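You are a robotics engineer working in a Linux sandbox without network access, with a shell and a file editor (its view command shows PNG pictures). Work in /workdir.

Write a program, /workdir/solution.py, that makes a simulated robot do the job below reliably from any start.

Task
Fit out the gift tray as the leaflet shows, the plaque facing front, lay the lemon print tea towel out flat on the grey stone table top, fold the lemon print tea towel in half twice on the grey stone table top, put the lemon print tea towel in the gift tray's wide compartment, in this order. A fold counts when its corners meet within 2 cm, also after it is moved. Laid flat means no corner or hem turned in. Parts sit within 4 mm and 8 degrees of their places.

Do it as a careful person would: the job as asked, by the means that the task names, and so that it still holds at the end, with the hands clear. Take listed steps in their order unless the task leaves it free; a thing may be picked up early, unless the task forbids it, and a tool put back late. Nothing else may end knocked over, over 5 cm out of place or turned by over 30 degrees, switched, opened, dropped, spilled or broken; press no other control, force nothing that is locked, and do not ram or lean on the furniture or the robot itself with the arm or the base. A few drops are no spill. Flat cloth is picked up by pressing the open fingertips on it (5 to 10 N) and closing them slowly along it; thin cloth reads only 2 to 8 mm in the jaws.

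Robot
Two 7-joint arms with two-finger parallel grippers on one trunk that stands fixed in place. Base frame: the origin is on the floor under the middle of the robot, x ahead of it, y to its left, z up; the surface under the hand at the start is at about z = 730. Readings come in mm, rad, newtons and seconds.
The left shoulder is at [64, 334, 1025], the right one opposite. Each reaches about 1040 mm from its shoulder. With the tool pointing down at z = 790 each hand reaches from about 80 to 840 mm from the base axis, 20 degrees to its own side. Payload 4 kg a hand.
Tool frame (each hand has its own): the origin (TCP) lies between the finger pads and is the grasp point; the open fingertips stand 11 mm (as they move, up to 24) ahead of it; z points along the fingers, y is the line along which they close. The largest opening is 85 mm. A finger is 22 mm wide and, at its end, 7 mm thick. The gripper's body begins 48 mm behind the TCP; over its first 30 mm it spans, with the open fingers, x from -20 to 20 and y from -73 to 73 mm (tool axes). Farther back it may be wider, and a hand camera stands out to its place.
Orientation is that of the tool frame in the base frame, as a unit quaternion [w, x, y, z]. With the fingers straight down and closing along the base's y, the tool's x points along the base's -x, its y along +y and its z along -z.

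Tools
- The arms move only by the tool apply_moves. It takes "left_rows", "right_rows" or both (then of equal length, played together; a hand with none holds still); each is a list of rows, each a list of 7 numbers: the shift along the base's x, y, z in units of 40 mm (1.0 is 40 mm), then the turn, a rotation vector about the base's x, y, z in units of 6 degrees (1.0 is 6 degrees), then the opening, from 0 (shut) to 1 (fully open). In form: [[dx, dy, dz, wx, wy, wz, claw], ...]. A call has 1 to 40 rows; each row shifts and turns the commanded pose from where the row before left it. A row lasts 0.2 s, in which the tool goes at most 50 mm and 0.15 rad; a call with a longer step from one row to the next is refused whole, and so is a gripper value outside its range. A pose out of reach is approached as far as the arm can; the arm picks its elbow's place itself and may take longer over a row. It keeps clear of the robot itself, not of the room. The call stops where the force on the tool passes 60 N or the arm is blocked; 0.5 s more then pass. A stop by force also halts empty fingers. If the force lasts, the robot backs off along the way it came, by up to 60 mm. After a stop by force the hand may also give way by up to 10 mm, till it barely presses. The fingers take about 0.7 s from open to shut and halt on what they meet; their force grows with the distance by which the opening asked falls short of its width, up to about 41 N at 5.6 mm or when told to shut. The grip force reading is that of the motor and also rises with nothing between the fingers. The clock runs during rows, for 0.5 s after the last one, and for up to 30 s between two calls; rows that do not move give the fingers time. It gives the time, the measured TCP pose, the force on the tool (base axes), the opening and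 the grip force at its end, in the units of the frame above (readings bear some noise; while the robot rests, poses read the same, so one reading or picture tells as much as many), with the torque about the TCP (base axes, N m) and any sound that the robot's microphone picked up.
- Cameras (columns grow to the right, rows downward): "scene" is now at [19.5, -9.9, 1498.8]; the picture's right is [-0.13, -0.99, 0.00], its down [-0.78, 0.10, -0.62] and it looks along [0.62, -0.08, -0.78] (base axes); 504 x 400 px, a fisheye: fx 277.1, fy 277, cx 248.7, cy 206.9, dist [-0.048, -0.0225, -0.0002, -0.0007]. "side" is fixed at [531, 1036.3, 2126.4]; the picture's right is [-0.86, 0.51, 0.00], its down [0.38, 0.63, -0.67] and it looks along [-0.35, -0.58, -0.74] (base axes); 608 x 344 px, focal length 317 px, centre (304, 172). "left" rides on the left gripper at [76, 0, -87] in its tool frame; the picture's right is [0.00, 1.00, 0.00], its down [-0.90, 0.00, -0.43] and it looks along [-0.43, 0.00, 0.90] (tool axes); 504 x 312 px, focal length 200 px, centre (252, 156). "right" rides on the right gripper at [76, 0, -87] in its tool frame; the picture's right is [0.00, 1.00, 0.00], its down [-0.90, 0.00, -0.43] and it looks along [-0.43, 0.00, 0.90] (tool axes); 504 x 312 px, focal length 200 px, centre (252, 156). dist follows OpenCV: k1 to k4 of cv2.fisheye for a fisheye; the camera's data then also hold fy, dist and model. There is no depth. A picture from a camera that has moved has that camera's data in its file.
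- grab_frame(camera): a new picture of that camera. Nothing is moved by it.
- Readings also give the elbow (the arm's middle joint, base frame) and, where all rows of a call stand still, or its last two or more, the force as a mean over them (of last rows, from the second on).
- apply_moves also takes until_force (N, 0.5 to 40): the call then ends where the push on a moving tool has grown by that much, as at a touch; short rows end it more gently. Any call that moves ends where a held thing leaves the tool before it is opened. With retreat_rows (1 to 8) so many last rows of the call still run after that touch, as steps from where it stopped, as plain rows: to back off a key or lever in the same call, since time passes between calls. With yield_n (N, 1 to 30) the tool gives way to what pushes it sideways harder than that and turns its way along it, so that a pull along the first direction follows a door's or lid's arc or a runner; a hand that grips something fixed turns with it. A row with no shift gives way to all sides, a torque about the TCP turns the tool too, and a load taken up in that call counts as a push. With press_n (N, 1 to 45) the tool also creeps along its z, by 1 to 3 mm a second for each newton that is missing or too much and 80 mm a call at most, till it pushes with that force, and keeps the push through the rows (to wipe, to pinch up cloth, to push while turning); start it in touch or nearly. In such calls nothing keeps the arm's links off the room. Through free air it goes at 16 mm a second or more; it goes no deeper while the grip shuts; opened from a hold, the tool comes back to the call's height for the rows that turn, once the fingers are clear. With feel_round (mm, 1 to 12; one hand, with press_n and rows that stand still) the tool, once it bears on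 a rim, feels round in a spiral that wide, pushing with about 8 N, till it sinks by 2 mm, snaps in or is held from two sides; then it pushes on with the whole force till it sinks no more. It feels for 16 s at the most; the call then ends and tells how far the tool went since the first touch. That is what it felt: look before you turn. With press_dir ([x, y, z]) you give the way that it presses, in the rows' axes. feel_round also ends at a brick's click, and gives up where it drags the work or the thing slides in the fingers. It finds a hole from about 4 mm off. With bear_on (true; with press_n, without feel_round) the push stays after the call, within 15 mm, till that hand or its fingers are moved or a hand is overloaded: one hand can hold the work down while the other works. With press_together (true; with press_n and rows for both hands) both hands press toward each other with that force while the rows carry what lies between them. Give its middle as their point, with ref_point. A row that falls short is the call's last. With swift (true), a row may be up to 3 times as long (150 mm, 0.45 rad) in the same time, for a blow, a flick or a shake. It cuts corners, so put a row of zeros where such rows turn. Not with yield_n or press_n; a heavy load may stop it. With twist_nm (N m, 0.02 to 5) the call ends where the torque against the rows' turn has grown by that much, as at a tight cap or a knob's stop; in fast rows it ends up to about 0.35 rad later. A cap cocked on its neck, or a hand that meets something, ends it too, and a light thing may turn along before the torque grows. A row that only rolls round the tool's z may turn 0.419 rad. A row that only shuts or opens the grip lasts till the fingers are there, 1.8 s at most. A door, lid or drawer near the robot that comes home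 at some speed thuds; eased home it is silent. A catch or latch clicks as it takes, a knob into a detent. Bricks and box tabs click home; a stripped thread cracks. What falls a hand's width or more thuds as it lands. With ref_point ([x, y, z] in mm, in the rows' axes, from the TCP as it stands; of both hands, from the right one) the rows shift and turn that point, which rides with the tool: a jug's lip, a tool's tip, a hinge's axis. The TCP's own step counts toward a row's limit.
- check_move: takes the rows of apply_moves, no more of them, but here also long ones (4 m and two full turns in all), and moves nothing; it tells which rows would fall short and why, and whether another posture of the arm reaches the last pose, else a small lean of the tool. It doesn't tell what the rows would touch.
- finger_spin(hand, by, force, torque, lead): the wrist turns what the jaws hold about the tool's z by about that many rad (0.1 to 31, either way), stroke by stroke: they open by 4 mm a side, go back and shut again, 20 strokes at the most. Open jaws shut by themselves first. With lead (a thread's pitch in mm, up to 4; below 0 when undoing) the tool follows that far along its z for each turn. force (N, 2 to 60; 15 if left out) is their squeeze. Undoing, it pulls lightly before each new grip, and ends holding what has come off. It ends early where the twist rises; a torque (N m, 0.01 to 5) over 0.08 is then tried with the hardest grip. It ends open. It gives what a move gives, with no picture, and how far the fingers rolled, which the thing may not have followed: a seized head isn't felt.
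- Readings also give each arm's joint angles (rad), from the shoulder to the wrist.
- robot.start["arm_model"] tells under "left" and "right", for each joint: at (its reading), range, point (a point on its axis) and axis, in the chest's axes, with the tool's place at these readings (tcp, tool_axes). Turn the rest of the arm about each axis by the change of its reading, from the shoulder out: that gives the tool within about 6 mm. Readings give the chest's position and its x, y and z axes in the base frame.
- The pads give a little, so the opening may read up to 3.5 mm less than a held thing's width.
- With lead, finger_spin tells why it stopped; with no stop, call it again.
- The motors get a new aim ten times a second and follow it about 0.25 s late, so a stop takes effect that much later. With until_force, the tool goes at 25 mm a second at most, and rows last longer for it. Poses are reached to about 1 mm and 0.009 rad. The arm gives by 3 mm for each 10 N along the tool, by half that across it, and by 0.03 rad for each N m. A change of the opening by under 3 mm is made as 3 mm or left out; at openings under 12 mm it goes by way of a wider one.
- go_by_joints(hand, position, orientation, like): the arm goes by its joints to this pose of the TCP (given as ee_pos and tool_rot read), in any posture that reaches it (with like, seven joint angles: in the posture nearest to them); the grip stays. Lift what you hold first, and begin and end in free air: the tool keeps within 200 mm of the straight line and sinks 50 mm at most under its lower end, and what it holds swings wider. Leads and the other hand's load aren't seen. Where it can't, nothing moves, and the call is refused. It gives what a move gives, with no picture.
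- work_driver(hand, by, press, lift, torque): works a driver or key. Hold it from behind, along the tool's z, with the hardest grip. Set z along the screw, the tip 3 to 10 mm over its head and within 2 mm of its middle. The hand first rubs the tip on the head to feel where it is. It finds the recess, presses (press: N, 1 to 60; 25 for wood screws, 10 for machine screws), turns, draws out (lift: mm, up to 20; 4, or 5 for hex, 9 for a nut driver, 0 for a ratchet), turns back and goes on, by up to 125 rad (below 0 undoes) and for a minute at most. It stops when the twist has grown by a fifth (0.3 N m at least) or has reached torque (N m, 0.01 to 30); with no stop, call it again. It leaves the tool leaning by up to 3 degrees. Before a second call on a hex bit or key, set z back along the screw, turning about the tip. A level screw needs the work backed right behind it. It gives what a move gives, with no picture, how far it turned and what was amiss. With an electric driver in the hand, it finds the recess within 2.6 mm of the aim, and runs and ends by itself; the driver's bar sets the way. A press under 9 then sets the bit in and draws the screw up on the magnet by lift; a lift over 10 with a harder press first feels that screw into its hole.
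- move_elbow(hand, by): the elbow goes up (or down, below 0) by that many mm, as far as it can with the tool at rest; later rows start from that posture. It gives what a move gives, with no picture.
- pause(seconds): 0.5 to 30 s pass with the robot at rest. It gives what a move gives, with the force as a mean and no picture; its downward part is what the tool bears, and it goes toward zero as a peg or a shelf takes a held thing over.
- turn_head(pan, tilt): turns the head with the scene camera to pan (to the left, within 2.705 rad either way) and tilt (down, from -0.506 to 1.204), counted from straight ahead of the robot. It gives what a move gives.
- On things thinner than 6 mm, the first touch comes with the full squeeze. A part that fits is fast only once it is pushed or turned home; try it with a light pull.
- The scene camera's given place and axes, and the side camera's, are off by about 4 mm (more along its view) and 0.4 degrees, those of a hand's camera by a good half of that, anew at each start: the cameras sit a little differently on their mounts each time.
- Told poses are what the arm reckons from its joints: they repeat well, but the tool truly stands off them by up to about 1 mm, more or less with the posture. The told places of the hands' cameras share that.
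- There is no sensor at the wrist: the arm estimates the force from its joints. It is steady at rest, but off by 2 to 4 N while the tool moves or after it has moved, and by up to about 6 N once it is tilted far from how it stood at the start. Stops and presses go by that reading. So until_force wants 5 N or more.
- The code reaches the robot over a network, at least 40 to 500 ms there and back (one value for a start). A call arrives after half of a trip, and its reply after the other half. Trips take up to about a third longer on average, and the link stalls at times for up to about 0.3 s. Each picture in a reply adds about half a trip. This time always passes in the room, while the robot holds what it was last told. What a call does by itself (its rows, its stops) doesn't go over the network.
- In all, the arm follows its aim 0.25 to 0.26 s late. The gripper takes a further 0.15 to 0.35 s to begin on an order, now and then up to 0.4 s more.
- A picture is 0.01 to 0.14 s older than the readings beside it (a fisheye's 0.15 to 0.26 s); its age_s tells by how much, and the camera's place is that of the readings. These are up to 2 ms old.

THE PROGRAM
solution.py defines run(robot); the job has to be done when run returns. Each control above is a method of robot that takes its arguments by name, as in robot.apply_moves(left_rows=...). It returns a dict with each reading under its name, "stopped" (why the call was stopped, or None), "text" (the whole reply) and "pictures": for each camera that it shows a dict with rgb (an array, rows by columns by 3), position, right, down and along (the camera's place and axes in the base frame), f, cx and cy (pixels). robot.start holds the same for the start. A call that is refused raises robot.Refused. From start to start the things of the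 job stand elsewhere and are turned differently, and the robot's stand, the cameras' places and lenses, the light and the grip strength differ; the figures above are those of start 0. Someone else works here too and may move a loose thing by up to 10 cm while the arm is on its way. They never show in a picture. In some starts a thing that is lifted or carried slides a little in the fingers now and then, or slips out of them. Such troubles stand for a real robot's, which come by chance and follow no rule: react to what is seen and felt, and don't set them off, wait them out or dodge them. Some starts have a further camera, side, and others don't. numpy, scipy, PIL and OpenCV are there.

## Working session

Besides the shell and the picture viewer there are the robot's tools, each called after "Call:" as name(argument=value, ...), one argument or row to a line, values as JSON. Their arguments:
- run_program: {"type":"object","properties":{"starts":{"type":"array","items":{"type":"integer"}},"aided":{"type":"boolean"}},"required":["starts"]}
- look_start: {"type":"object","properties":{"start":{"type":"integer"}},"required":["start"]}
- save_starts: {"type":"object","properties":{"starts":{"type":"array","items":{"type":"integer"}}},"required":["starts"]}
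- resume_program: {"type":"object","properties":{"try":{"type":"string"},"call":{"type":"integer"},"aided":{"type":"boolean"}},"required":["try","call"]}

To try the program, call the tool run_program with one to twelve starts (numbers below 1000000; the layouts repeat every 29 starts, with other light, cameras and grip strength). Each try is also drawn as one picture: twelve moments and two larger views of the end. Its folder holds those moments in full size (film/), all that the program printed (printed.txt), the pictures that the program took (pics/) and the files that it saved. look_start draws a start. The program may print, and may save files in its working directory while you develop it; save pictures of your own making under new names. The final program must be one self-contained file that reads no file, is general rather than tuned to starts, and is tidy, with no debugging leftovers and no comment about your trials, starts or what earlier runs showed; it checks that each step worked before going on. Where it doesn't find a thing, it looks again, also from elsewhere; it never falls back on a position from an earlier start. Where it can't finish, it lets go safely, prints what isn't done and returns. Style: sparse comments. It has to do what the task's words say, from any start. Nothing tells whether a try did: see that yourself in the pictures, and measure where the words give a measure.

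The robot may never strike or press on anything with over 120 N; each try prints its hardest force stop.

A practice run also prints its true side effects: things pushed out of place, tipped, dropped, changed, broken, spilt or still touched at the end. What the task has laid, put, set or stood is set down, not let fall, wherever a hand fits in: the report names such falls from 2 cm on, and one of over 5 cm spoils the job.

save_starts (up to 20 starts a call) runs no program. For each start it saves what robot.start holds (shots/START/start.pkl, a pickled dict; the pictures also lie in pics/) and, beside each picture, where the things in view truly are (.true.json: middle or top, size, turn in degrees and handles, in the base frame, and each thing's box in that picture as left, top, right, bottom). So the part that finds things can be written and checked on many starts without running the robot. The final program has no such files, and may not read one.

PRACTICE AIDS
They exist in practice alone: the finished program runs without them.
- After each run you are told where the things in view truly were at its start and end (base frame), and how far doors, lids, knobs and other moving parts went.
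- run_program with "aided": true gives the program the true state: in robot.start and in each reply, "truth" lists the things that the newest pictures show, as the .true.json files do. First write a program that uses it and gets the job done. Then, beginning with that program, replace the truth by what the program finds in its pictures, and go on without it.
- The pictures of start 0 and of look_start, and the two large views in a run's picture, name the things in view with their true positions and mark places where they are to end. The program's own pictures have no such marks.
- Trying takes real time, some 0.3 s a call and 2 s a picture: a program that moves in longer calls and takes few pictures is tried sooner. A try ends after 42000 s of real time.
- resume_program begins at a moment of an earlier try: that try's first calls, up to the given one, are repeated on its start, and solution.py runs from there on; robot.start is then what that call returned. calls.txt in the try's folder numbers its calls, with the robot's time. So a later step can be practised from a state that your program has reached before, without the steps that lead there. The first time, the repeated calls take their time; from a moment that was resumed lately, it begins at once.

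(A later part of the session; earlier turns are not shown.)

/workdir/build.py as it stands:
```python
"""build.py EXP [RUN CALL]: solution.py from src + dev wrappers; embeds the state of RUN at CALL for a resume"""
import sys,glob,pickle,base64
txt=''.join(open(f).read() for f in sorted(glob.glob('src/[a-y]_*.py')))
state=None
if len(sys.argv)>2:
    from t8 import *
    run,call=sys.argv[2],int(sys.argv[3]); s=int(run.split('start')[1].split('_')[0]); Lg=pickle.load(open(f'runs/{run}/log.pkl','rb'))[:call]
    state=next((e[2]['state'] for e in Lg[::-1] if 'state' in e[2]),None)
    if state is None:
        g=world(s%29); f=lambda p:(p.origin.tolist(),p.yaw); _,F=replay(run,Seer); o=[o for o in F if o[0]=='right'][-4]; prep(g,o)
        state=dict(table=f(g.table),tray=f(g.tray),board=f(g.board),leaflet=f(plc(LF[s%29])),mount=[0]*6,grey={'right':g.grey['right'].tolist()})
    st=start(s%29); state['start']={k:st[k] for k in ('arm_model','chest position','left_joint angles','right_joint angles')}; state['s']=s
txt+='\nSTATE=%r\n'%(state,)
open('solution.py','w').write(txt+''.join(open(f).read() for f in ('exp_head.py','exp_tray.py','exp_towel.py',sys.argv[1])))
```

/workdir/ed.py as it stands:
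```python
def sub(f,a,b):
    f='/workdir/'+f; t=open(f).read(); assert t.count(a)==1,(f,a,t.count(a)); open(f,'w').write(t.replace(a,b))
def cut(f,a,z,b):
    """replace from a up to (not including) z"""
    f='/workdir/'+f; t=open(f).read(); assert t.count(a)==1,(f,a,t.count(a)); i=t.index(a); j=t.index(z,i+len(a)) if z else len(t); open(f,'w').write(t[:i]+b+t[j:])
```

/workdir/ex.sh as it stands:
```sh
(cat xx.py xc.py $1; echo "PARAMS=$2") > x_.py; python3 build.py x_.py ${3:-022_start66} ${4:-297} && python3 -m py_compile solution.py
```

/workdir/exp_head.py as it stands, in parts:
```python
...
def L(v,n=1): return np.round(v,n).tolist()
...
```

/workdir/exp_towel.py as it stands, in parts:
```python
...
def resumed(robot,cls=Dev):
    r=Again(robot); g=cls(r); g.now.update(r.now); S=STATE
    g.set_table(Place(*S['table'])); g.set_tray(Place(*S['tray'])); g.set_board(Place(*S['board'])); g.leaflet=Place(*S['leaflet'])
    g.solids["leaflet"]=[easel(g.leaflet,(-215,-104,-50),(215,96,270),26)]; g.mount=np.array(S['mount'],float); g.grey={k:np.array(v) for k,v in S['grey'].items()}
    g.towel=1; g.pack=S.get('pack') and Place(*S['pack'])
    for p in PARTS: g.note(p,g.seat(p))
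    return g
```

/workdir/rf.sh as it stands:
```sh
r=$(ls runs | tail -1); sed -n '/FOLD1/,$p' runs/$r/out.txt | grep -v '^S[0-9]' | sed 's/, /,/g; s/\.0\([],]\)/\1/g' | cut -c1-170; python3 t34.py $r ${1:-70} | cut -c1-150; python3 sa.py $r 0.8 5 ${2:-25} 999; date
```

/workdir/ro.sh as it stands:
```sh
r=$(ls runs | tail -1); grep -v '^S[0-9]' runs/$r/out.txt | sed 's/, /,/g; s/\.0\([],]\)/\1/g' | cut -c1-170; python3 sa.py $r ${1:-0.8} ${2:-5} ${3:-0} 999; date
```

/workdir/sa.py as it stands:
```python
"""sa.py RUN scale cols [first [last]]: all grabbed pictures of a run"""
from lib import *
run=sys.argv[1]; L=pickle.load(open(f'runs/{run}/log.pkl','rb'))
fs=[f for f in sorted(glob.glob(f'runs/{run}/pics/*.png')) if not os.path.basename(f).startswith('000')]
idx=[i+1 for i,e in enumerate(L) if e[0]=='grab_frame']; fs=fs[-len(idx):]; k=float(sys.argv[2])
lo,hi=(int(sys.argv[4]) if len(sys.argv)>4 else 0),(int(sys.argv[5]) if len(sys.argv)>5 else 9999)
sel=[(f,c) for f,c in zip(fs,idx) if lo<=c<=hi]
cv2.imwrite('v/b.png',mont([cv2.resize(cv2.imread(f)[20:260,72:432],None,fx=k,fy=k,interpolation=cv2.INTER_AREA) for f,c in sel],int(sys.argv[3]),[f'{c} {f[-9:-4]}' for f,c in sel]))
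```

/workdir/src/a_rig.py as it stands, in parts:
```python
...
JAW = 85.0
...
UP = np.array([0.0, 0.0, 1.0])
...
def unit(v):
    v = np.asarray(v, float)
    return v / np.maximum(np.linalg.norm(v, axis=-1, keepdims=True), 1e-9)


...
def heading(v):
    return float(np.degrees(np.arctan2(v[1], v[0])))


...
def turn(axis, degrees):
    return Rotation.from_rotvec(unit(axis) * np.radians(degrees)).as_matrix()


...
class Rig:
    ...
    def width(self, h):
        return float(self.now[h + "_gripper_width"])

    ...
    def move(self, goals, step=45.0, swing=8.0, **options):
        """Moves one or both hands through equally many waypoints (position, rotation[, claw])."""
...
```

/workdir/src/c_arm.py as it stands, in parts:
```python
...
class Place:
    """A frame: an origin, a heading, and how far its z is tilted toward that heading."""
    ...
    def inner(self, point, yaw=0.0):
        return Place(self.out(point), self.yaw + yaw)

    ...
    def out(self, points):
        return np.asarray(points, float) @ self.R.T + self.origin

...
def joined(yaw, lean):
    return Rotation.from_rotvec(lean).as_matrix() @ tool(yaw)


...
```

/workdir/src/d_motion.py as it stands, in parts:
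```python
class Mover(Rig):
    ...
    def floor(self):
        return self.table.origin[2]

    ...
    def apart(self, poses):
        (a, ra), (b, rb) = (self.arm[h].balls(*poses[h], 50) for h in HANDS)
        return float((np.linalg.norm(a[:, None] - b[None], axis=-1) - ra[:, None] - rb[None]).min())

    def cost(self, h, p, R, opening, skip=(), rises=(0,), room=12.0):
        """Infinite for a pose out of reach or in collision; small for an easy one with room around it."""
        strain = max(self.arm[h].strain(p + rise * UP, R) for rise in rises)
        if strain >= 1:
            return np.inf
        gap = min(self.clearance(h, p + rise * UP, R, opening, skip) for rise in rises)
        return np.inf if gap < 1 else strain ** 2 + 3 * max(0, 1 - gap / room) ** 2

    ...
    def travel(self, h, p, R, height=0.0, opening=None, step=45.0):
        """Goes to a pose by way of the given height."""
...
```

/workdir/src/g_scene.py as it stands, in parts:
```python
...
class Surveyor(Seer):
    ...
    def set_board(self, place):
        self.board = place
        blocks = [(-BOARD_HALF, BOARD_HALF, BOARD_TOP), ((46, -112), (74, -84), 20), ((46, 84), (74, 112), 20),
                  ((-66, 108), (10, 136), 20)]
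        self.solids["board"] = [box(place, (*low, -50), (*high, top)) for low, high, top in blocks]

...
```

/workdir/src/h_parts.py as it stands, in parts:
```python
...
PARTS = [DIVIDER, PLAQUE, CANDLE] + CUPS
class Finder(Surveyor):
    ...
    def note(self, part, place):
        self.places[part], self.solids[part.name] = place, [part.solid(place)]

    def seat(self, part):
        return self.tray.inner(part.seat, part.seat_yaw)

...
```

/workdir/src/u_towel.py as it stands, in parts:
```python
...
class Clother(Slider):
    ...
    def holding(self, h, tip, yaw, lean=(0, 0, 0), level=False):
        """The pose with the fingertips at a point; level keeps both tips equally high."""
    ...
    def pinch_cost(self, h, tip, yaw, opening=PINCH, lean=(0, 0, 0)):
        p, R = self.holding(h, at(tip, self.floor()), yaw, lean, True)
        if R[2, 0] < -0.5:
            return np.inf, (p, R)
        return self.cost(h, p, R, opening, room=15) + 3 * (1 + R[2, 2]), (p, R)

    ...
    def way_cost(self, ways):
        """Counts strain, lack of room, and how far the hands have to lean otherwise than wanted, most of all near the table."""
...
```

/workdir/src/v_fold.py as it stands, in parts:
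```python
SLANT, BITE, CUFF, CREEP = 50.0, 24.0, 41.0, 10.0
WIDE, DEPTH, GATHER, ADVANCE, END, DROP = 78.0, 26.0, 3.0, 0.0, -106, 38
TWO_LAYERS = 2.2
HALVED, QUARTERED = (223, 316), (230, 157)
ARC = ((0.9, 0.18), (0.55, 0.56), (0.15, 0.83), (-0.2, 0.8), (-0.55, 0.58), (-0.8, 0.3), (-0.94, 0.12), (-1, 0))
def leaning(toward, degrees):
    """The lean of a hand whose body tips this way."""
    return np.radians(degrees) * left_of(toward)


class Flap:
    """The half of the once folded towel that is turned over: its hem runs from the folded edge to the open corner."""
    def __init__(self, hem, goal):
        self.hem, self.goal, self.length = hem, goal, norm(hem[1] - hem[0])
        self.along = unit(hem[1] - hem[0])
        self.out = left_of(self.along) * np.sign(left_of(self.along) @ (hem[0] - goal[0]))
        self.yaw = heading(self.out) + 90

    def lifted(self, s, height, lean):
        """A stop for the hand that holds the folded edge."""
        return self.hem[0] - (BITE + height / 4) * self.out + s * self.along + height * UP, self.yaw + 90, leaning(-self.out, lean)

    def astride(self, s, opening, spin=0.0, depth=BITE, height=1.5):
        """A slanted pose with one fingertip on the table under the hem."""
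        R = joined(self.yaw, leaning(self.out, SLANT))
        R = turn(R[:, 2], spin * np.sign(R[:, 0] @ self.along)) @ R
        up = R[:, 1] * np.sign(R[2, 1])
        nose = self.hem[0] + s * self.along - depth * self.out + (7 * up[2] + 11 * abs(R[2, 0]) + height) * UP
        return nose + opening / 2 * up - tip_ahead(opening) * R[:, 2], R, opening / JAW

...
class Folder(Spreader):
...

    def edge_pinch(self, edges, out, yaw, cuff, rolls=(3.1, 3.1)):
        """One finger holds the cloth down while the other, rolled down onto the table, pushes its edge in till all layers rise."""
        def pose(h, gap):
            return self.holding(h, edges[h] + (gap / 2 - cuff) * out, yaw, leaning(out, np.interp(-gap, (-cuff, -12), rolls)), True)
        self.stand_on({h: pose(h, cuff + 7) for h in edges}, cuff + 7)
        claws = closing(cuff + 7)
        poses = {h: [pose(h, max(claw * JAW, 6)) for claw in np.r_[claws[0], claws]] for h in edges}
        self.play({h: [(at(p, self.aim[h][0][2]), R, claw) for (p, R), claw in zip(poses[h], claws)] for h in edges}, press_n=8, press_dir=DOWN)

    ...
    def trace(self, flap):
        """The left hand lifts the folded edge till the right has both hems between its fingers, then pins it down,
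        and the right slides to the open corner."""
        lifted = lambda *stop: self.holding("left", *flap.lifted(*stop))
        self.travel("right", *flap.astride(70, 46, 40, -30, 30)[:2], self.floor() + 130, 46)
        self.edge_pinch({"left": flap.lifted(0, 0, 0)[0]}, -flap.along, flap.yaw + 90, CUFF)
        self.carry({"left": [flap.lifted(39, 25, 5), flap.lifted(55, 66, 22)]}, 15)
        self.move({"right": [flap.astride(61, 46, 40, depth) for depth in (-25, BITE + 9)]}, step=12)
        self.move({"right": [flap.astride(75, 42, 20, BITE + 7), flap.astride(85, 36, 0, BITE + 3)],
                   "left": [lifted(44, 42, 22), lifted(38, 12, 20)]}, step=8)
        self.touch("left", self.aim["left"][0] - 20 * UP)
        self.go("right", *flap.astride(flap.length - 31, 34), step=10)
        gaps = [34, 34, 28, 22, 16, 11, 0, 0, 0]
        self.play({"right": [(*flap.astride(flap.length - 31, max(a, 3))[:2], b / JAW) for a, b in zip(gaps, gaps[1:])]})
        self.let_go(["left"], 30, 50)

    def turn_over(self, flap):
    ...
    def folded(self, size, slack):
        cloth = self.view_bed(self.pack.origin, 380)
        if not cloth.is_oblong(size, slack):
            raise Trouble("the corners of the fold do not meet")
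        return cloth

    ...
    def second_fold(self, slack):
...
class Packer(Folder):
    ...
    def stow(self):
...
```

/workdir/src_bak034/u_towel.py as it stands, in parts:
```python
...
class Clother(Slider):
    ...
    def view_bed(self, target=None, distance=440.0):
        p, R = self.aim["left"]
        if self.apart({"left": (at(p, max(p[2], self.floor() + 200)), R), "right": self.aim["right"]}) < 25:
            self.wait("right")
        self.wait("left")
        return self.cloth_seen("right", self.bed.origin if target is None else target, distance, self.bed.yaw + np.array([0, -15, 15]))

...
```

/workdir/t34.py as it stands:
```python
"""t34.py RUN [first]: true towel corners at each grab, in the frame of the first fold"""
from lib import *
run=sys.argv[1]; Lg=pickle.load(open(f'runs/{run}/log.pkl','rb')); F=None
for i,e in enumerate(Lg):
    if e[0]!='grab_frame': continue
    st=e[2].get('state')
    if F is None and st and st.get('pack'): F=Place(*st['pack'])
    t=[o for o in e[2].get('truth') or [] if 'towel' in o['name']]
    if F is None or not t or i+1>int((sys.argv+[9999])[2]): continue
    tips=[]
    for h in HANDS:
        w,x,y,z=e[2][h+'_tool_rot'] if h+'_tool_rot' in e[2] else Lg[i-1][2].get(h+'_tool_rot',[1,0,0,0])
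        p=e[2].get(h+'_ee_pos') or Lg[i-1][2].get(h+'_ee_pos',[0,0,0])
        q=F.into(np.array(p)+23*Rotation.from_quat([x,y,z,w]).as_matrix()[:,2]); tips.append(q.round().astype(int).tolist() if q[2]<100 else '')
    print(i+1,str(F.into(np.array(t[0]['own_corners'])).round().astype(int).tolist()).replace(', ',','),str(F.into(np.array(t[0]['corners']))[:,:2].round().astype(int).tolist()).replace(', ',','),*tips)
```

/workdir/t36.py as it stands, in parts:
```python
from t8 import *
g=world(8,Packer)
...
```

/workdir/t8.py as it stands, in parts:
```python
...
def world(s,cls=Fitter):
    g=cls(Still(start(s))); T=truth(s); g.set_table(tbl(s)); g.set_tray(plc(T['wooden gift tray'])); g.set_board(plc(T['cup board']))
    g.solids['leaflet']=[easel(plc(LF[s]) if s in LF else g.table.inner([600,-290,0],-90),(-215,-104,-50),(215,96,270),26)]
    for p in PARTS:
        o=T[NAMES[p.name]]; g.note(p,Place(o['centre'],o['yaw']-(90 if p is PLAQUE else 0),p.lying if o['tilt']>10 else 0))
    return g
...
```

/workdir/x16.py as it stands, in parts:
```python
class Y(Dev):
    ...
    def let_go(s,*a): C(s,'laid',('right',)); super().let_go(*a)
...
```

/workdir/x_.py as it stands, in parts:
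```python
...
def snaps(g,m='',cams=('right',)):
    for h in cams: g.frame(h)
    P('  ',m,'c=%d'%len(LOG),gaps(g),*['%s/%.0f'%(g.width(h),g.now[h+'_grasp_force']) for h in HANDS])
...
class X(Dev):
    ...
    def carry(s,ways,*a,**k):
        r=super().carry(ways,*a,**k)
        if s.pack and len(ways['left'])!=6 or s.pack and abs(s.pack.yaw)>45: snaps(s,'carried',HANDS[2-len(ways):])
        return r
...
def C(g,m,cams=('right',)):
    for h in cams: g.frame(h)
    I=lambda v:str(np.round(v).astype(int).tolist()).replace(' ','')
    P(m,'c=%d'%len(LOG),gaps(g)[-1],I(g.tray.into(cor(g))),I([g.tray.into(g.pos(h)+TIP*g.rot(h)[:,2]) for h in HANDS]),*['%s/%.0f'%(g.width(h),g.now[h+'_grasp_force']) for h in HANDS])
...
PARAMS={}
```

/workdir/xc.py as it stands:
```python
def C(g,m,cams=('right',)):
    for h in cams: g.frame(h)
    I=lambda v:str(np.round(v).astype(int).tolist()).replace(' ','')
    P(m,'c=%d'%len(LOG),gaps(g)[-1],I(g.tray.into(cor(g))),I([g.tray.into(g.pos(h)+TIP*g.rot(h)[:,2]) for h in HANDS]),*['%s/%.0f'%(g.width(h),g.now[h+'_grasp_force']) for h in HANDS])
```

View /workdir/v/b.png

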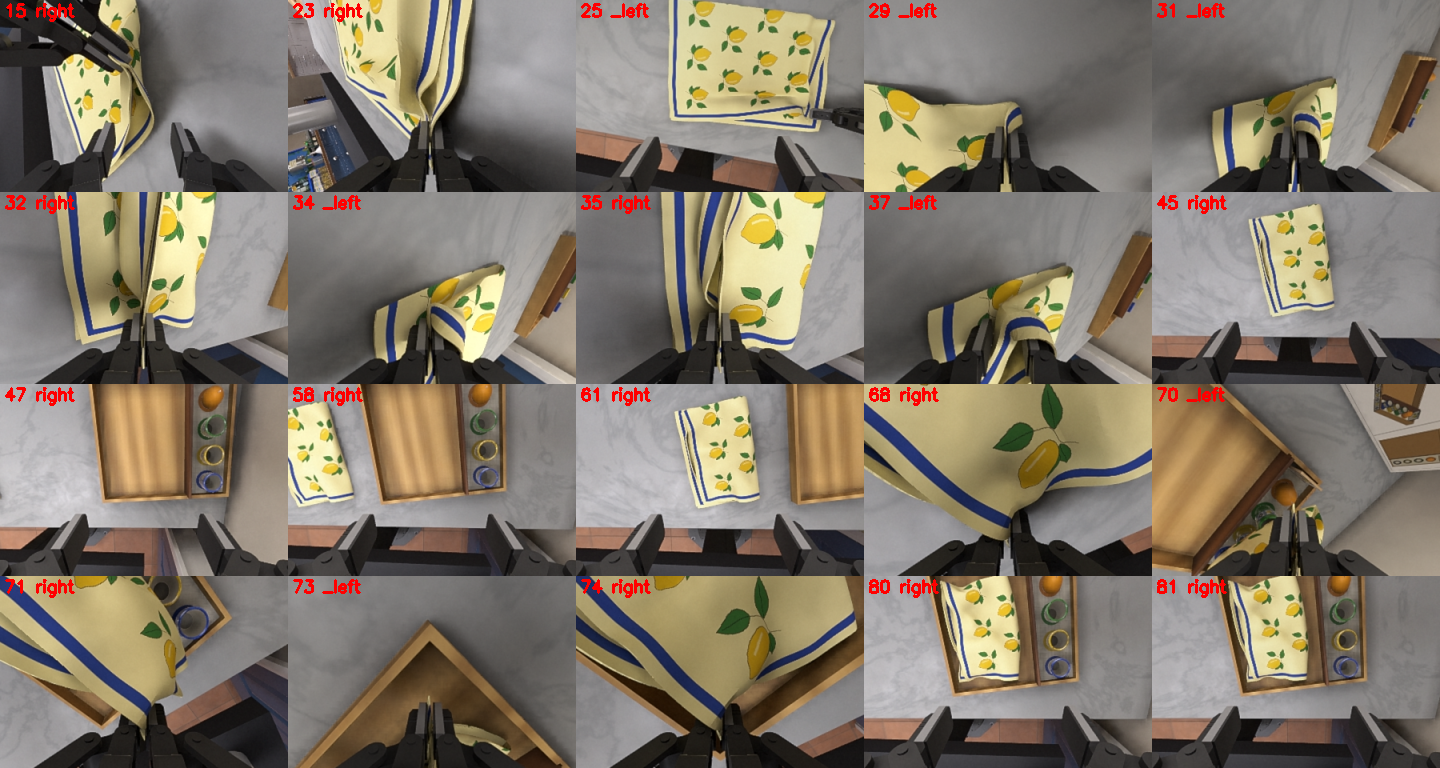

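```bash
cd /workdir; python3 - <<'E'
from ed import *
f='src/v_fold.py'
cut(f,'        self.travel("right", *flap.astride(70, 46','        self.touch("left"','''        self.travel("right", *flap.astride(HOLD + 28, 68, 40, -35, 30)[:2], self.floor() + 130, 68)
        self.edge_pinch({"left": flap.lifted(0, 0, 0)[0]}, -flap.along, flap.yaw + 90, HOLD)
        self.carry({"left": [flap.lifted(HOLD - 2, 25, 5), flap.lifted(HOLD + 14, 64, 22)]}, 15)
        self.move({"right": [flap.astride(HOLD + 18, 68, 40, depth) for depth in (-30, BITE + 9)]}, step=12)
        self.move({"right": [flap.astride(HOLD + 34, 54, 22, BITE + 7), flap.astride(HOLD + 44, 36, 0, BITE + 3)],
                   "left": [lifted(HOLD + 4, 38, 22), lifted(HOLD - 2, 12, 20)]}, step=8)
''')
sub(f,'''        self.let_go(["left"], 30, 50)
''','''        p, R = self.aim["left"]
        self.move({"left": [(p - s * flap.along + z * UP, R, 30 / JAW) for s, z in ((0, 3), (8, 4), (16, 4), (55, 5), (60, 50))]}, step=12)
''')
sub(f,'TWO_LAYERS = 2.2','TWO_LAYERS = 2.2\nHOLD = 54.0')
sub(f,"def edge_pinch(self, edges, out, yaw, cuff, rolls=(3.1, 3.1)):","def edge_pinch(self, edges, out, yaw, cuff):")
sub(f,"leaning(out, np.interp(-gap, (-cuff, -12), rolls))","leaning(out, 3.1 * min(CUFF / cuff, 1))")
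E
cat > x23.py <<'E'
class Y(X):
    def touch(s,h,p,*a):
        r=super().touch(h,p,*a)
        if s.width('left')<10: snaps(s,'pin')
        return r
@guarded
def run(robot):
    globals().update(PARAMS)
    g=resumed(robot,Y); g.second_fold(20); g.folded(QUARTERED,25)
E
./ex.sh x23.py "{}" 049_start66 33
```

```text
(no output)
```

Call:
resume_program(
  try="049_start66",
  call=310,
  aided=true,
)

```text
start 66: the program ran to its end; ended at 726 s after 44 calls; force stops 0; side effects: none; picture: runs/067_start66/film.png
truly, at the start (base frame, mm): wooden gift tray middle [508.0, -489.0, 748.0], turned -85.0 degrees; tray divider middle [437.0, 225.0, 761.0], turned -87.0 degrees; blue gift cup middle [381.0, 287.0, 764.0], turned -87.0 degrees; yellow gift cup middle [433.0, 340.0, 764.0], turned -87.0 degrees; green gift cup middle [362.0, 355.0, 764.0], turned -169.0 degrees; citrus candle middle [491.0, 320.0, 764.0], turned -92.0 degrees; gift plaque middle [554.0, 319.0, 768.0], turned -87.0 degrees; lemon print tea towel middle [445.0, -79.0, 749.0], its own corners [[531.0, -48.0, 731.0], [384.0, 27.0, 731.0], [411.0, -221.0, 731.0], [568.0, -87.0, 736.0]], 30% lying open; grey stone table top top [663.0, -63.0, 730.0], turned 92.0 degrees; gift tray's wide compartment top [504.0, -444.0, 736.0], turned -85.0 degrees; cup board middle [433.0, 285.0, 740.0], turned -87.0 degrees
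truly, at the end (base frame, mm): wooden gift tray middle [504.0, -493.0, 748.0], turned -85.0 degrees; tray divider middle [508.0, -547.0, 759.0], turned -85.0 degrees; blue gift cup middle [416.0, -602.0, 764.0], turned 128.0 degrees; yellow gift cup middle [473.0, -596.0, 764.0], turned -172.0 degrees; green gift cup middle [531.0, -592.0, 764.0], turned 15.0 degrees; citrus candle middle [589.0, -587.0, 765.0], turned 137.0 degrees; lemon print tea towel middle [435.0, 20.0, 734.0], its own corners [[314.0, 69.0, 734.0], [314.0, 60.0, 740.0], [318.0, 63.0, 731.0], [313.0, 64.0, 733.0]], 27% lying open; grey stone table top top [663.0, -63.0, 730.0], turned 92.0 degrees; gift tray's wide compartment top [500.0, -447.0, 736.0], turned -85.0 degrees
```

```bash
cd /workdir; ./rf.sh 48 14
```

```text
FOLD1 True [227,320,228,317] 0.99 [6,6,312,314,315,317]  14.0 c=3
   edge c=11 [3,5,315,315,317,317] 2.8/10 68.0/0
   carried c=13 [4,5,314,314,315,316] 2.8/10 68.0/0
   pin c=17 [3,5,313,314,315,316] 2.8/10 36.0/0
   traced c=21 [4,5,305,307,308,309] 30.0/0 2.8/42
   edge c=27 [3,5,303,304,304,305] 6.0/24 2.8/42
   carried c=33 [2,5,38,39,39,40] 4.8/42 2.8/42
   opened c=35 [5,7,41,42,46,47] 26.0/0 25.6/0
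   held [35,26] s [22,196] 227 slid [[-53,-7],[63,-9]]
FOLD2 True [232,161,227,163] 0.97 [5,5,8,8,10,11] [[-79,-107,4],[-70,-109,10],[-72,-105,1],[-74,-109,3]] 23.0 c=43
3 [[-125,-156,2],[-120,-158,1],[-119,156,1],[-123,159,4]] [[-123,159],[-125,-156],[94,-156],[99,156]]  
11 [[-118,-165,2],[-115,-164,1],[-113,150,1],[-117,152,4]] [[-117,152],[-118,-165],[49,-159],[107,146]] [50, -137, 3] [-5, -176, 57]
13 [[-120,-163,2],[-116,-164,1],[-113,150,1],[-117,152,4]] [[-117,152],[-120,-163],[29,-137],[106,145]] [29, -119, 58] [-5, -176, 56]
17 [[-119,-163,2],[-116,-163,1],[-113,150,1],[-117,152,4]] [[-117,152],[-119,-163],[46,-153],[106,145]] [45, -132, 7] [0, -122, 20]
21 [[-120,-156,27],[-120,-155,23],[-114,150,1],[-117,152,4]] [[-117,152],[-120,-156],[97,-162],[106,144]] [104, -132, 57] [-98, -136, 9]
23 [[-120,-156,27],[-120,-155,23],[-114,150,1],[-117,152,4]] [[-117,152],[-120,-156],[97,-162],[106,144]]  [-98, -136, 9]
27 [[-120,-156,27],[-120,-155,24],[-111,147,1],[-115,149,4]] [[-115,149],[-120,-156],[99,-137],[109,142]] [77, -132, 4] [-98, -136, 9]
29 [[-114,120,74],[-114,118,74],[-112,148,1],[-114,151,4]] [[-114,151],[-119,-6],[104,-10],[109,142]] [83, 97, 44] [-91, 104, 52]
30 [[-114,120,74],[-114,118,74],[-112,148,1],[-114,151,4]] [[-114,151],[-119,-5],[104,-9],[109,142]] [-435, 162, -707] [-435, 162, -707]
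32 [[-116,137,37],[-117,135,37],[-111,152,1],[-113,154,4]] [[-113,154],[-126,4],[103,-2],[109,145]] [80, 111, 9] [-94, 122, 15]
33 [[-116,137,37],[-117,135,37],[-111,152,1],[-113,154,4]] [[-113,154],[-126,4],[103,-2],[109,145]] [-435, 162, -707] [-435, 162, -707]
35 [[-106,139,41],[-107,132,43],[-108,153,1],[-112,156,4]] [[-112,156],[-124,3],[105,-7],[110,145]] [83, 105, 14] [-96, 113, 17]
43 [[-113,159,4],[-115,150,10],[-111,152,1],[-115,154,3]] [[-113,159],[-116,1],[114,9],[109,162]]  
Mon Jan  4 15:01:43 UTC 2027
```

View /workdir/v/b.png

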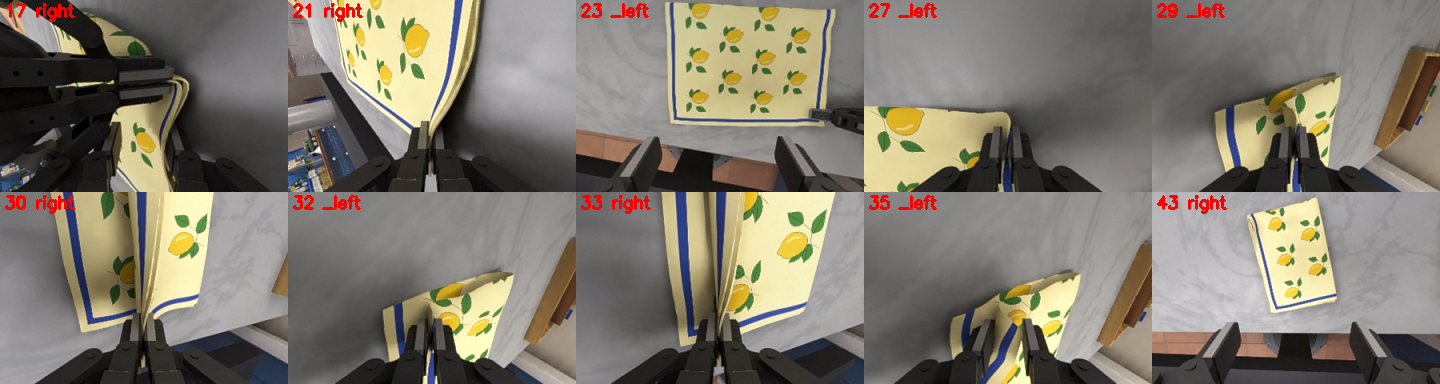

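```bash
cd /workdir; tail -2 runs/067_start66/calls.txt; cat > x24.py <<'E'
class Y(X):
    def squeeze(s,*a): C(s,'before',()); super().squeeze(*a); C(s,'shut')
@guarded
def run(robot):
    globals().update(PARAMS)
    g=resumed(robot,Y); g.stow(); C(g,'end')
E
./ex.sh x24.py "{}" 067_start66 43
```

```text
353 725.3 s move_elbow
354 725.5 s grab_frame
```

Call:
resume_program(
  try="067_start66",
  call=354,
  aided=true,
)

```text
start 66: the program ran to its end; ended at 809 s after 38 calls; force stops 0; side effects: none; picture: runs/068_start66/film.png
truly, at the start (base frame, mm): wooden gift tray middle [508.0, -489.0, 748.0], turned -85.0 degrees; tray divider middle [437.0, 225.0, 761.0], turned -87.0 degrees; blue gift cup middle [381.0, 287.0, 764.0], turned -87.0 degrees; yellow gift cup middle [433.0, 340.0, 764.0], turned -87.0 degrees; green gift cup middle [362.0, 355.0, 764.0], turned -169.0 degrees; citrus candle middle [491.0, 320.0, 764.0], turned -92.0 degrees; gift plaque middle [554.0, 319.0, 768.0], turned -87.0 degrees; lemon print tea towel middle [445.0, -79.0, 749.0], its own corners [[531.0, -48.0, 731.0], [384.0, 27.0, 731.0], [411.0, -221.0, 731.0], [568.0, -87.0, 736.0]], 30% lying open; grey stone table top top [663.0, -63.0, 730.0], turned 92.0 degrees; gift tray's wide compartment top [504.0, -444.0, 736.0], turned -85.0 degrees; cup board middle [433.0, 285.0, 740.0], turned -87.0 degrees
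truly, at the end (base frame, mm): wooden gift tray middle [482.0, -288.0, 748.0], turned -83.0 degrees; tray divider middle [489.0, -342.0, 759.0], turned -83.0 degrees; blue gift cup middle [398.0, -401.0, 764.0], turned 133.0 degrees; yellow gift cup middle [456.0, -393.0, 764.0], turned -169.0 degrees; green gift cup middle [513.0, -386.0, 764.0], turned 17.0 degrees; citrus candle middle [571.0, -379.0, 765.0], turned 143.0 degrees; gift plaque middle [610.0, -373.0, 768.0], turned -83.0 degrees; lemon print tea towel middle [490.0, -246.0, 752.0], its own corners [[362.0, -181.0, 747.0], [356.0, -186.0, 746.0], [531.0, -257.0, 737.0], [545.0, -263.0, 737.0]], 23% lying open; grey stone table top top [663.0, -63.0, 730.0], turned 92.0 degrees; gift tray's wide compartment top [476.0, -242.0, 736.0], turned -83.0 degrees
```

```bash
cd /workdir; ./ro.sh 1 4 15
```

```text
   slid tray seen [1.5,-0.2,-0] 211 3 F 5 
FOLD2 True [233,162,226,162] 0.97 [5,5,8,8,10,11]  23.0 c=17
before c=17 11 [[-377,-121,4],[-368,-122,10],[-371,-118,1],[-372,-123,3]] [[-620,141,300],[-315,-71,254]] 85.2/0 85.2/0
shut c=24 44 [[-356,-96,31],[-357,-101,38],[-381,-103,1],[-384,-108,4]] [[-384,82,1],[-356,-97,4]] 3.6/42 4.0/41
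   carried c=27 [9,15,245,251,253,259] 3.6/42 4.0/42
   carried c=30 [9,15,172,179,186,193] 3.6/42 4.0/42
TRAY True [8,15,186,189,201,204] [[-123,-105,17],[-119,-112,16],[-26,52,7],[-18,65,7]] 55.0 moved [0.1,-0.1,0] c=36
end c=37 204 [[-123,-105,17],[-119,-112,16],[-26,52,7],[-18,65,7]] [[-620,142,299],[-7,-68,276]] 85.2/0 85.2/0
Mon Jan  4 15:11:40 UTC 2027
```

View /workdir/v/b.png

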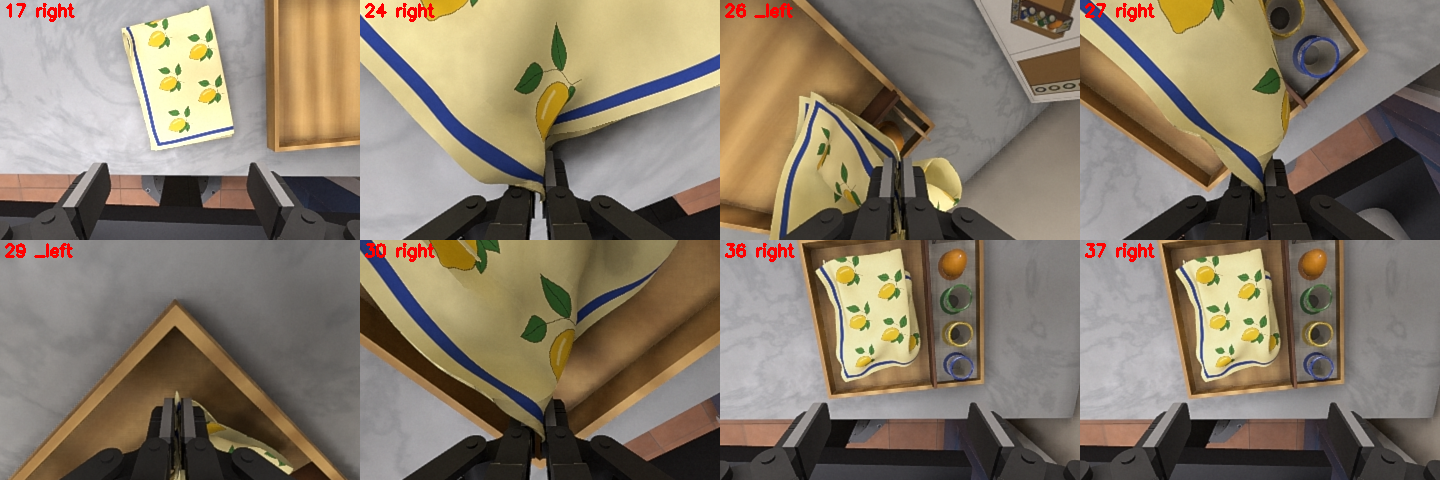

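```bash
cd /workdir; cp -r src src_bak068; cat t8.py | head -30; cat src/s_slide.py; sed -n 1,200p src/c_arm.py | grep -n "def \|^class\|\"\"\"" ; grep -n "def joined" -A12 src/*.py; grep -n "def eased" -A22 src/c_arm.py
```

```text
from lib import *
import time
LF=pickle.load(open('leaflets.pkl','rb'))
def world(s,cls=Fitter):
    g=cls(Still(start(s))); T=truth(s); g.set_table(tbl(s)); g.set_tray(plc(T['wooden gift tray'])); g.set_board(plc(T['cup board']))
    g.solids['leaflet']=[easel(plc(LF[s]) if s in LF else g.table.inner([600,-290,0],-90),(-215,-104,-50),(215,96,270),26)]
    for p in PARTS:
        o=T[NAMES[p.name]]; g.note(p,Place(o['centre'],o['yaw']-(90 if p is PLAQUE else 0),p.lying if o['tilt']>10 else 0))
    return g
if __name__=='__main__':
  for s in range(29):
    g=world(s); txt=[]; t0=time.time()
    for p in PARTS:
        t=''
        for k in range(4):
            try: c,f=g.plan(p)
            except Trouble: t+='NONE'; break
            t+='%s%.1f@%d%s%s>'%('L' if c.hand=='left' else '',c.cost,PITCHES[c.pitch],'W' if c.across==60 else '','ly' if c.target.place.tilt>1 else ''); g.note(p,c.target.place)
            if f: break
        g.note(p,g.seat(p)); txt.append(t[:-1] if t.count('>')>1 or c.cost>1 or 'NONE' in t else '.')
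    print(s,' '.join(txt))


TIP = 23.0
BOARD_HANDLES = [((60, -98, BOARD_TOP + 2), 90)]
TRAY_HANDLES = [((-146, 0, 16), 90), ((0, 134, 16), 0), ((0, -134, 16), 0)]


def straight(start, goal, point):
    yield [Place(start.origin + t * (goal.origin - start.origin), start.yaw + t * wrap(goal.yaw - start.yaw))
           for t in np.linspace(0, 1, 5)]


def trailing(start, goal, point):
    """Courses on which a thing held at a point follows like a trailer, so that it hardly twists the jaws."""
    axle = -at(point, 0) * (115 / norm(point[:2])) ** 2
    need = goal.out(axle) - start.out(axle)
    for delay in (0, 0.5, 1):
        yaws = start.yaw + wrap(goal.yaw - start.yaw) * np.clip(np.linspace(0, 2, 13) - delay, 0, 1)
        ways = np.array([direction(yaw + heading(point)) for yaw in (yaws[1:] + yaws[:-1]) / 2])
        lengths = ways @ np.linalg.solve(ways.T @ ways + 0.5 * np.eye(3), need)
        rest = need - lengths @ ways
        steps = lengths[:, None] * ways + unit(rest) * min(norm(rest), 15 + abs(lengths).sum() / 5) / len(ways)
        yield [Place(p, yaw).inner(-axle) for p, yaw in zip(np.cumsum([start.out(axle), *steps], 0), yaws)]


def amiss(a, b):
    """How far two places differ; below 1 they count as the same."""
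    return np.hypot(norm(a.origin - b.origin) / 28, wrap(a.yaw - b.yaw) / 13)


class Slider(Fitter):
    """Slides the empty board out of the way and the tray within reach of both hands, and both back again."""

    def course_cost(self, name, stops, goal):
        """Small for a short course to the goal that keeps the tray off the leaflet, the wall and what lies to its left."""
        cost = 6 * amiss(stops[-1], goal) / amiss(stops[0], goal) + sum(norm(a.origin - b.origin) for a, b in zip(stops, stops[1:])) / 200
        if name == "tray":
            corners = np.array([stop.out(grid_of((-150, 0, 150), (-138, 0, 138), (3,))) for stop in stops + [goal]])
            gaps, reach = self.room(corners, ("room", "leaflet")).min(1), self.table.into(corners)[..., 1].max(1)
            cost += max(min(gaps[0], gaps[-1], 15) - gaps.min(), reach.max() - max(reach[0], reach[-1]) - 25, 0) / 2
        return cost

    def slide(self, name, start, goal, handles, courses):
        """Slides a thing by a handle to the goal, or half of the way where that is easier; gives its new place."""
        options, others = [], set(self.solids) - {"room", "leaflet"}
        for (point, yaw), share in product(handles, (1, 2)):
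            for stops in (course[:len(course) // share + 1] for course in courses(start, goal, point)):
                base = self.course_cost(name, stops, goal)
                for side, pitch, h in product((0, 180), range(-40, 41, 10), HANDS):
                    R = tool(yaw + side, pitch)
                    way = [(stop.out(point + 11 * abs(R[2, 0]) * UP - TIP * R[:, 2]), stop.R @ R) for stop in stops]
                    cost = base + (pitch / 30) ** 2
                    if all(cost < option[0] for option in options):
                        cost += self.cost(h, *way[0], 50, (name,), (0, 80)) + self.cost(h, *way[-1], 50, others, (0, 80))
                        options.append((cost + max(self.cost(h, *pose, 10, others) for pose in way), h, way, stops[-1]))
        cost, h, way, end = min(options, key=lambda option: option[0])
        if cost == np.inf:
            raise Trouble(f"the {name} cannot be reached")
        self.park(other(h), 30)
        self.travel(h, way[0][0] + 32 * UP, way[0][1], self.floor() + 130, 56)
        if not self.touch(h, way[0][0], 10):
            self.grip(h, 0)
        held = 3 < self.width(h) < 40
        if held:
            self.move({h: way[1:]}, step=18, swing=3)
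        self.release(h)
        self.park(h, 30)
        return end if held else start

    def shift_board(self, goal):
        for attempt in range(6):
            self.set_board(self.board_in(self.gaze(self.board.origin)) or self.board)
            if amiss(self.board, goal) < 1:
                return
            self.set_board(self.slide("board", self.board, goal, BOARD_HANDLES, straight))
        raise Trouble("the board does not slide to its place")

    def shift_tray(self, goal):
        for attempt in range(6):
            self.find_tray()
            for part in PARTS:
                self.note(part, self.seat(part))
            if amiss(self.tray, goal) < 1 + attempt / 8:
                return
            self.set_tray(self.slide("tray", self.tray, goal, TRAY_HANDLES, trailing))
        raise Trouble("the tray does not slide to its place")
6:class Place:
7:    """A frame: an origin, a heading, and how far its z is tilted toward that heading."""
9:    def __init__(self, origin, yaw, tilt=0.0, R=None):
15:    def inner(self, point, yaw=0.0):
18:    def moved(self, change):
19:        """Shifted along and turned about the base's axes (mm, degrees)."""
22:    def out(self, points):
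25:    def into(self, points):
29:def box(place, low, high):
30:    """Signed distance to a box given in a frame."""
33:    def distance(points):
39:def easel(place, low, high, lean):
40:    """A box whose face toward -y leans back."""
45:def post(foot, radius, height):
46:    """Signed distance to an upright cylinder."""
47:    def distance(points):
54:def spheres(middles, radii):
55:    """Signed distance to a set of spheres."""
59:def tip_ahead(opening):
63:def hand_balls(opening):
64:    """Spheres (x, y, z, radius) that cover a hand, in its tool frame."""
76:def split(R):
77:    """The yaw of the camera side and the lean, as a level rotation vector."""
83:def joined(yaw, lean):
87:class Arm:
88:    """What one arm can reach with its elbow up."""
90:    def __init__(self, hand, start):
94:    def azimuth(self, p):
97:    def elbow(self, wrist):
104:    def strain(self, p, R):
105:        """0 for an easy pose; from 1 on, a joint is too near its end. Takes arrays of poses too."""
117:    def balls(self, p, R, opening):
124:    def eased(self, point, R, ahead=0.0, axis=None, most=76):
125:        """The pose that puts a point this far ahead of the TCP in its place, leant from R no more than is needed."""
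133:    def bend(self, p, R):
134:        """Above 0 where the hand is bent down from the forearm."""
138:    def between(self, a, b):
139:        """Poses between a and b that keep the wrist off the shoulder, and its joints off their ends."""
151:    def through(self, states):
152:        """Poses through states of wrist x and y, height, sideways and forward lean, yaw, and least radius of the wrist."""
src/c_arm.py:83:def joined(yaw, lean):
src/c_arm.py-84-    return Rotation.from_rotvec(lean).as_matrix() @ tool(yaw)
src/c_arm.py-85-
src/c_arm.py-86-
src/c_arm.py-87-class Arm:
src/c_arm.py-88-    """What one arm can reach with its elbow up."""
src/c_arm.py-89-
src/c_arm.py-90-    def __init__(self, hand, start):
src/c_arm.py-91-        points = np.array(start["arm_model"][hand]["point"]) + start["chest position"]
src/c_arm.py-92-        self.hand, self.shoulder = hand, at(points[0], points[1][2])
src/c_arm.py-93-
src/c_arm.py-94-    def azimuth(self, p):
src/c_arm.py-95-        return heading(p - self.shoulder)
124:    def eased(self, point, R, ahead=0.0, axis=None, most=76):
125-        """The pose that puts a point this far ahead of the TCP in its place, leant from R no more than is needed."""
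126-        axis = direction(self.azimuth(point) - 90) if axis is None else axis
127-        leans = np.arange(-most, most + 1, 2.0)
128-        Rs = Rotation.from_rotvec(np.radians(leans)[:, None] * axis).as_matrix() @ R
129-        ps = point - ahead * Rs[..., 2]
130-        k = np.argmin(np.maximum(self.strain(ps, Rs), 0.5) + np.abs(leans) / 2000)
131-        return ps[k], Rs[k]
132-
133-    def bend(self, p, R):
134-        """Above 0 where the hand is bent down from the forearm."""
135-        wrist = p - HAND_LENGTH * R[:, 2]
136-        return np.cross(unit(wrist - self.elbow(wrist)), R[:, 2]) @ direction(self.azimuth(wrist) + 90)
137-
138-    def between(self, a, b):
139-        """Poses between a and b that keep the wrist off the shoulder, and its joints off their ends."""
140-        ends = []
141-        for p, R in (a, b):
142-            wrist = p - HAND_LENGTH * R[:, 2]
143-            yaw, lean = split(turn(UP, -self.azimuth(wrist)) @ R)
144-            ends.append(np.r_[wrist[:2] - self.shoulder[:2], p[2], lean[:2], yaw, min(norm((wrist - self.shoulder)[:2]), 360)])
145-        poses = self.through(ends)
146-        if len({self.bend(*pose) > 0 for pose in [a, b] + poses}) > 1:
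```

```bash
cd /workdir; python3 - <<'E'
from ed import *
f='src/v_fold.py'
sub(f,"self.yaw = heading(self.out) + 90","self.yaw = heading(-self.along)")
sub(f,'''        R = turn(R[:, 2], spin * np.sign(R[:, 0] @ self.along)) @ R
''','''        R = turn(R[:, 2], spin * np.sign(np.cross(R[:, 2], UP) @ self.along)) @ R
''')
sub(f,"height * UP, self.yaw + 90, leaning(-self.out, lean)","height * UP, heading(-self.out), leaning(-self.out, lean)")
E
cat > t39.py <<'E'
from t8 import *
g=world(8,Packer); g.set_board(g.table.inner([625,350,0],-90))
for p in PARTS: g.note(p,g.seat(p))
f=Flap(np.array([[550,-200,730.],[330,-200,730]]),np.array([[550,100,730.],[330,100,730]])); R=joined(f.yaw,leaning(f.out,SLANT)); print('same sign',np.sign(R[:,0]@f.along),np.sign(np.cross(R[:,2],UP)@f.along))
for yaw in (13,0,-13,-25):
  print('yaw',yaw)
  for x in (420,460,500,540):
    row=[]
    for y in (20,80,140,200,260):
        pl=Place([x,y,730],yaw); flap=Flap(*(pl.out([[113,v,0],[-113,v,0]]) for v in (0,-160)))
        th=max(g.cost('left',*flap.astride(*s)[:2],s[1]) for s in ((60,68,40,-35),(55,68,40,42),(195,34)))
        inw=unit(flap.along-flap.out); spot=flap.hem[0]+26*inw; best=[]
        for side in (0,180):
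            yw=heading(inw)+side; c=g.pinch_cost('right',spot,yw,78)[0]
            up=g.holding('right',spot+22*flap.along+64*UP,yw,leaning(-flap.out,22)); c=max(c,g.cost('right',*up,10))
            best.append((c,g.apart({'left':flap.astride(55,68,40,42)[:2],'right':up})))
        row.append('%.1f/%.1f,%.1f(%d,%d)'%(th,best[0][0],best[1][0],best[0][1],best[1][1]))
    print(x,*row)
print('drape')
for s in range(29):
    g=world(s,Packer); g.set_board(g.table.inner([625,350,0],-90))
    for p in PARTS: g.note(p,g.seat(p))
    t=g.tray; out=[]
    for side in (0,180):
        path=[(0,210),(14,178),(2,135),(-62,60),(-106,30)]
        ways={'left':[(t.out([x,-82,z]),t.yaw+90,leaning(-t.R[:,0],40)) for x,z in path],'right':[(t.out([x,92,z]),t.yaw-45+side,np.zeros(3)) for x,z in path]}
        out.append(g.way_cost(ways))
    print(s,L(t.origin[:2],0),round(t.yaw),L(out),end='; ')
E
sed -i 's/^from t8 import \*/from t8 import *\nL=lambda v,n=1:np.round(v,n).tolist()/' t39.py; python3 t39.py
```

```text
same sign -1.0 -1.0
yaw 13
420 inf/0.3,0.0(-2,-2) inf/0.4,0.0(-2,-2) inf/0.4,0.0(-2,-2) inf/0.7,0.0(-3,-2) inf/inf,0.1(-6,-2)
460 0.7/0.3,0.0(-2,-2) 0.8/0.4,0.0(-2,-2) 0.7/0.5,0.0(-2,-2) 0.9/0.6,0.1(-3,-2) 0.4/inf,0.2(-7,-2)
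500 0.9/0.3,0.0(-2,-2) 0.8/0.3,0.0(-2,-2) 0.6/0.5,0.1(-2,-2) 0.8/0.6,0.3(-3,-2) 0.3/inf,0.3(-8,-4)
540 0.7/0.2,0.0(-2,-2) 0.5/0.3,0.2(-2,-2) 0.9/0.4,0.1(-2,-2) 0.6/0.6,0.2(-4,-4) 0.2/inf,0.3(-8,-8)
yaw 0
420 0.8/0.5,0.0(-2,-2) 0.6/0.4,0.0(-2,-2) 0.8/inf,0.0(-4,-2) 0.2/inf,0.0(-5,-2) 0.0/inf,0.1(-6,-2)
460 0.5/0.5,0.0(-2,-2) 1.0/0.5,0.0(-2,-2) 0.5/inf,0.0(-4,-2) 0.1/inf,0.2(-6,-2) 0.0/inf,0.2(-7,-2)
500 0.9/0.5,0.0(-2,-2) 0.7/0.6,0.0(-2,-2) 0.3/inf,0.2(-5,-2) 0.1/inf,0.1(-7,-2) 0.0/inf,0.2(-8,-2)
540 0.7/0.5,0.0(-2,-2) 0.4/0.6,0.1(-2,-2) 0.2/inf,0.1(-5,-2) 0.0/inf,0.3(-8,-2) 0.0/inf,0.3(-8,-4)
yaw -13
420 0.6/1.3,0.0(-2,-2) 0.3/0.5,0.0(-3,-2) 0.1/0.4,0.0(-4,-2) 0.0/0.4,0.0(-4,-2) 0.0/0.4,0.2(-3,-2)
460 0.3/0.4,0.0(-2,-2) 0.1/0.4,0.0(-4,-2) 0.0/0.4,0.0(-5,-2) 0.0/0.5,0.1(-5,-2) 0.0/0.5,0.1(-4,-2)
500 0.2/0.4,0.0(-2,-2) 0.1/inf,0.0(-4,-2) 0.0/0.7,0.0(-5,-2) 0.0/0.6,0.2(-5,-2) 0.0/0.6,0.2(-4,-2)
540 0.1/inf,0.0(-2,-2) 0.0/inf,0.0(-5,-2) 0.0/inf,0.2(-6,-2) 0.0/inf,0.1(-6,-2) 0.0/inf,0.4(-5,-2)
yaw -25
420 0.1/0.3,0.0(-3,-2) 0.0/0.3,0.0(-3,-2) 0.0/0.3,0.0(-3,-2) 0.0/0.2,0.0(-1,-2) 0.0/0.2,0.0(0,-2)
460 0.0/0.4,0.0(-3,-2) 0.0/0.4,0.0(-3,-2) 0.0/0.3,0.0(-3,-2) 0.0/0.3,0.0(-2,-2) 0.0/0.2,0.1(0,-2)
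500 0.0/0.4,0.0(-4,-2) 0.0/0.4,0.0(-4,-2) 0.0/0.4,0.0(-3,-2) 0.0/0.3,0.0(-2,-2) 0.0/0.3,0.1(0,-2)
540 0.0/0.4,0.0(-5,-2) 0.0/0.4,0.0(-4,-2) 0.0/0.5,0.1(-4,-2) 0.0/0.4,0.2(-2,-2) 0.0/0.4,0.3(-1,-2)
drape
0 [465.0, -780.0] 173 [inf, inf]; 1 [509.0, -490.0] 166 [inf, inf]; 2 [390.0, -768.0] -135 [inf, inf]; 3 [456.0, -607.0] -91 [0.8, 0.8]; 4 [434.0, -818.0] -79 [inf, inf]; 5 [465.0, -684.0] -99 [inf, inf]; 6 [484.0, -496.0] -77 [0.5, 0.5]; 7 [403.0, -730.0] -7 [inf, inf]; 8 [508.0, -489.0] -85 [0.6, 0.6]; 9 [415.0, -481.0] -166 [inf, inf]; 10 [459.0, -477.0] 179 [inf, inf]; 11 [388.0, -876.0] -94 [inf, inf]; 12 [480.0, -716.0] -71 [inf, inf]; 13 [502.0, -428.0] -92 [0.4, 0.4]; 14 [392.0, -631.0] -84 [0.8, 0.8]; 15 [382.0, -733.0] -105 [inf, inf]; 16 [490.0, -655.0] 171 [inf, inf]; 17 [403.0, -695.0] -88 [inf, inf]; 18 [535.0, -527.0] -82 [0.5, 0.5]; 19 [503.0, -769.0] -95 [inf, inf]; 20 [378.0, -712.0] -88 [inf, inf]; 21 [433.0, -463.0] -12 [inf, inf]; 22 [379.0, -824.0] -98 [inf, inf]; 23 [583.0, -475.0] -81 [0.6, 0.6]; 24 [415.0, -796.0] -90 [inf, inf]; 25 [530.0, -739.0] -81 [inf, inf]; 26 [392.0, -834.0] -88 [inf, inf]; 27 [490.0, -525.0] -90 [0.5, 0.5]; 28 [455.0, -429.0] -105 [0.5, 0.3]; 
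```

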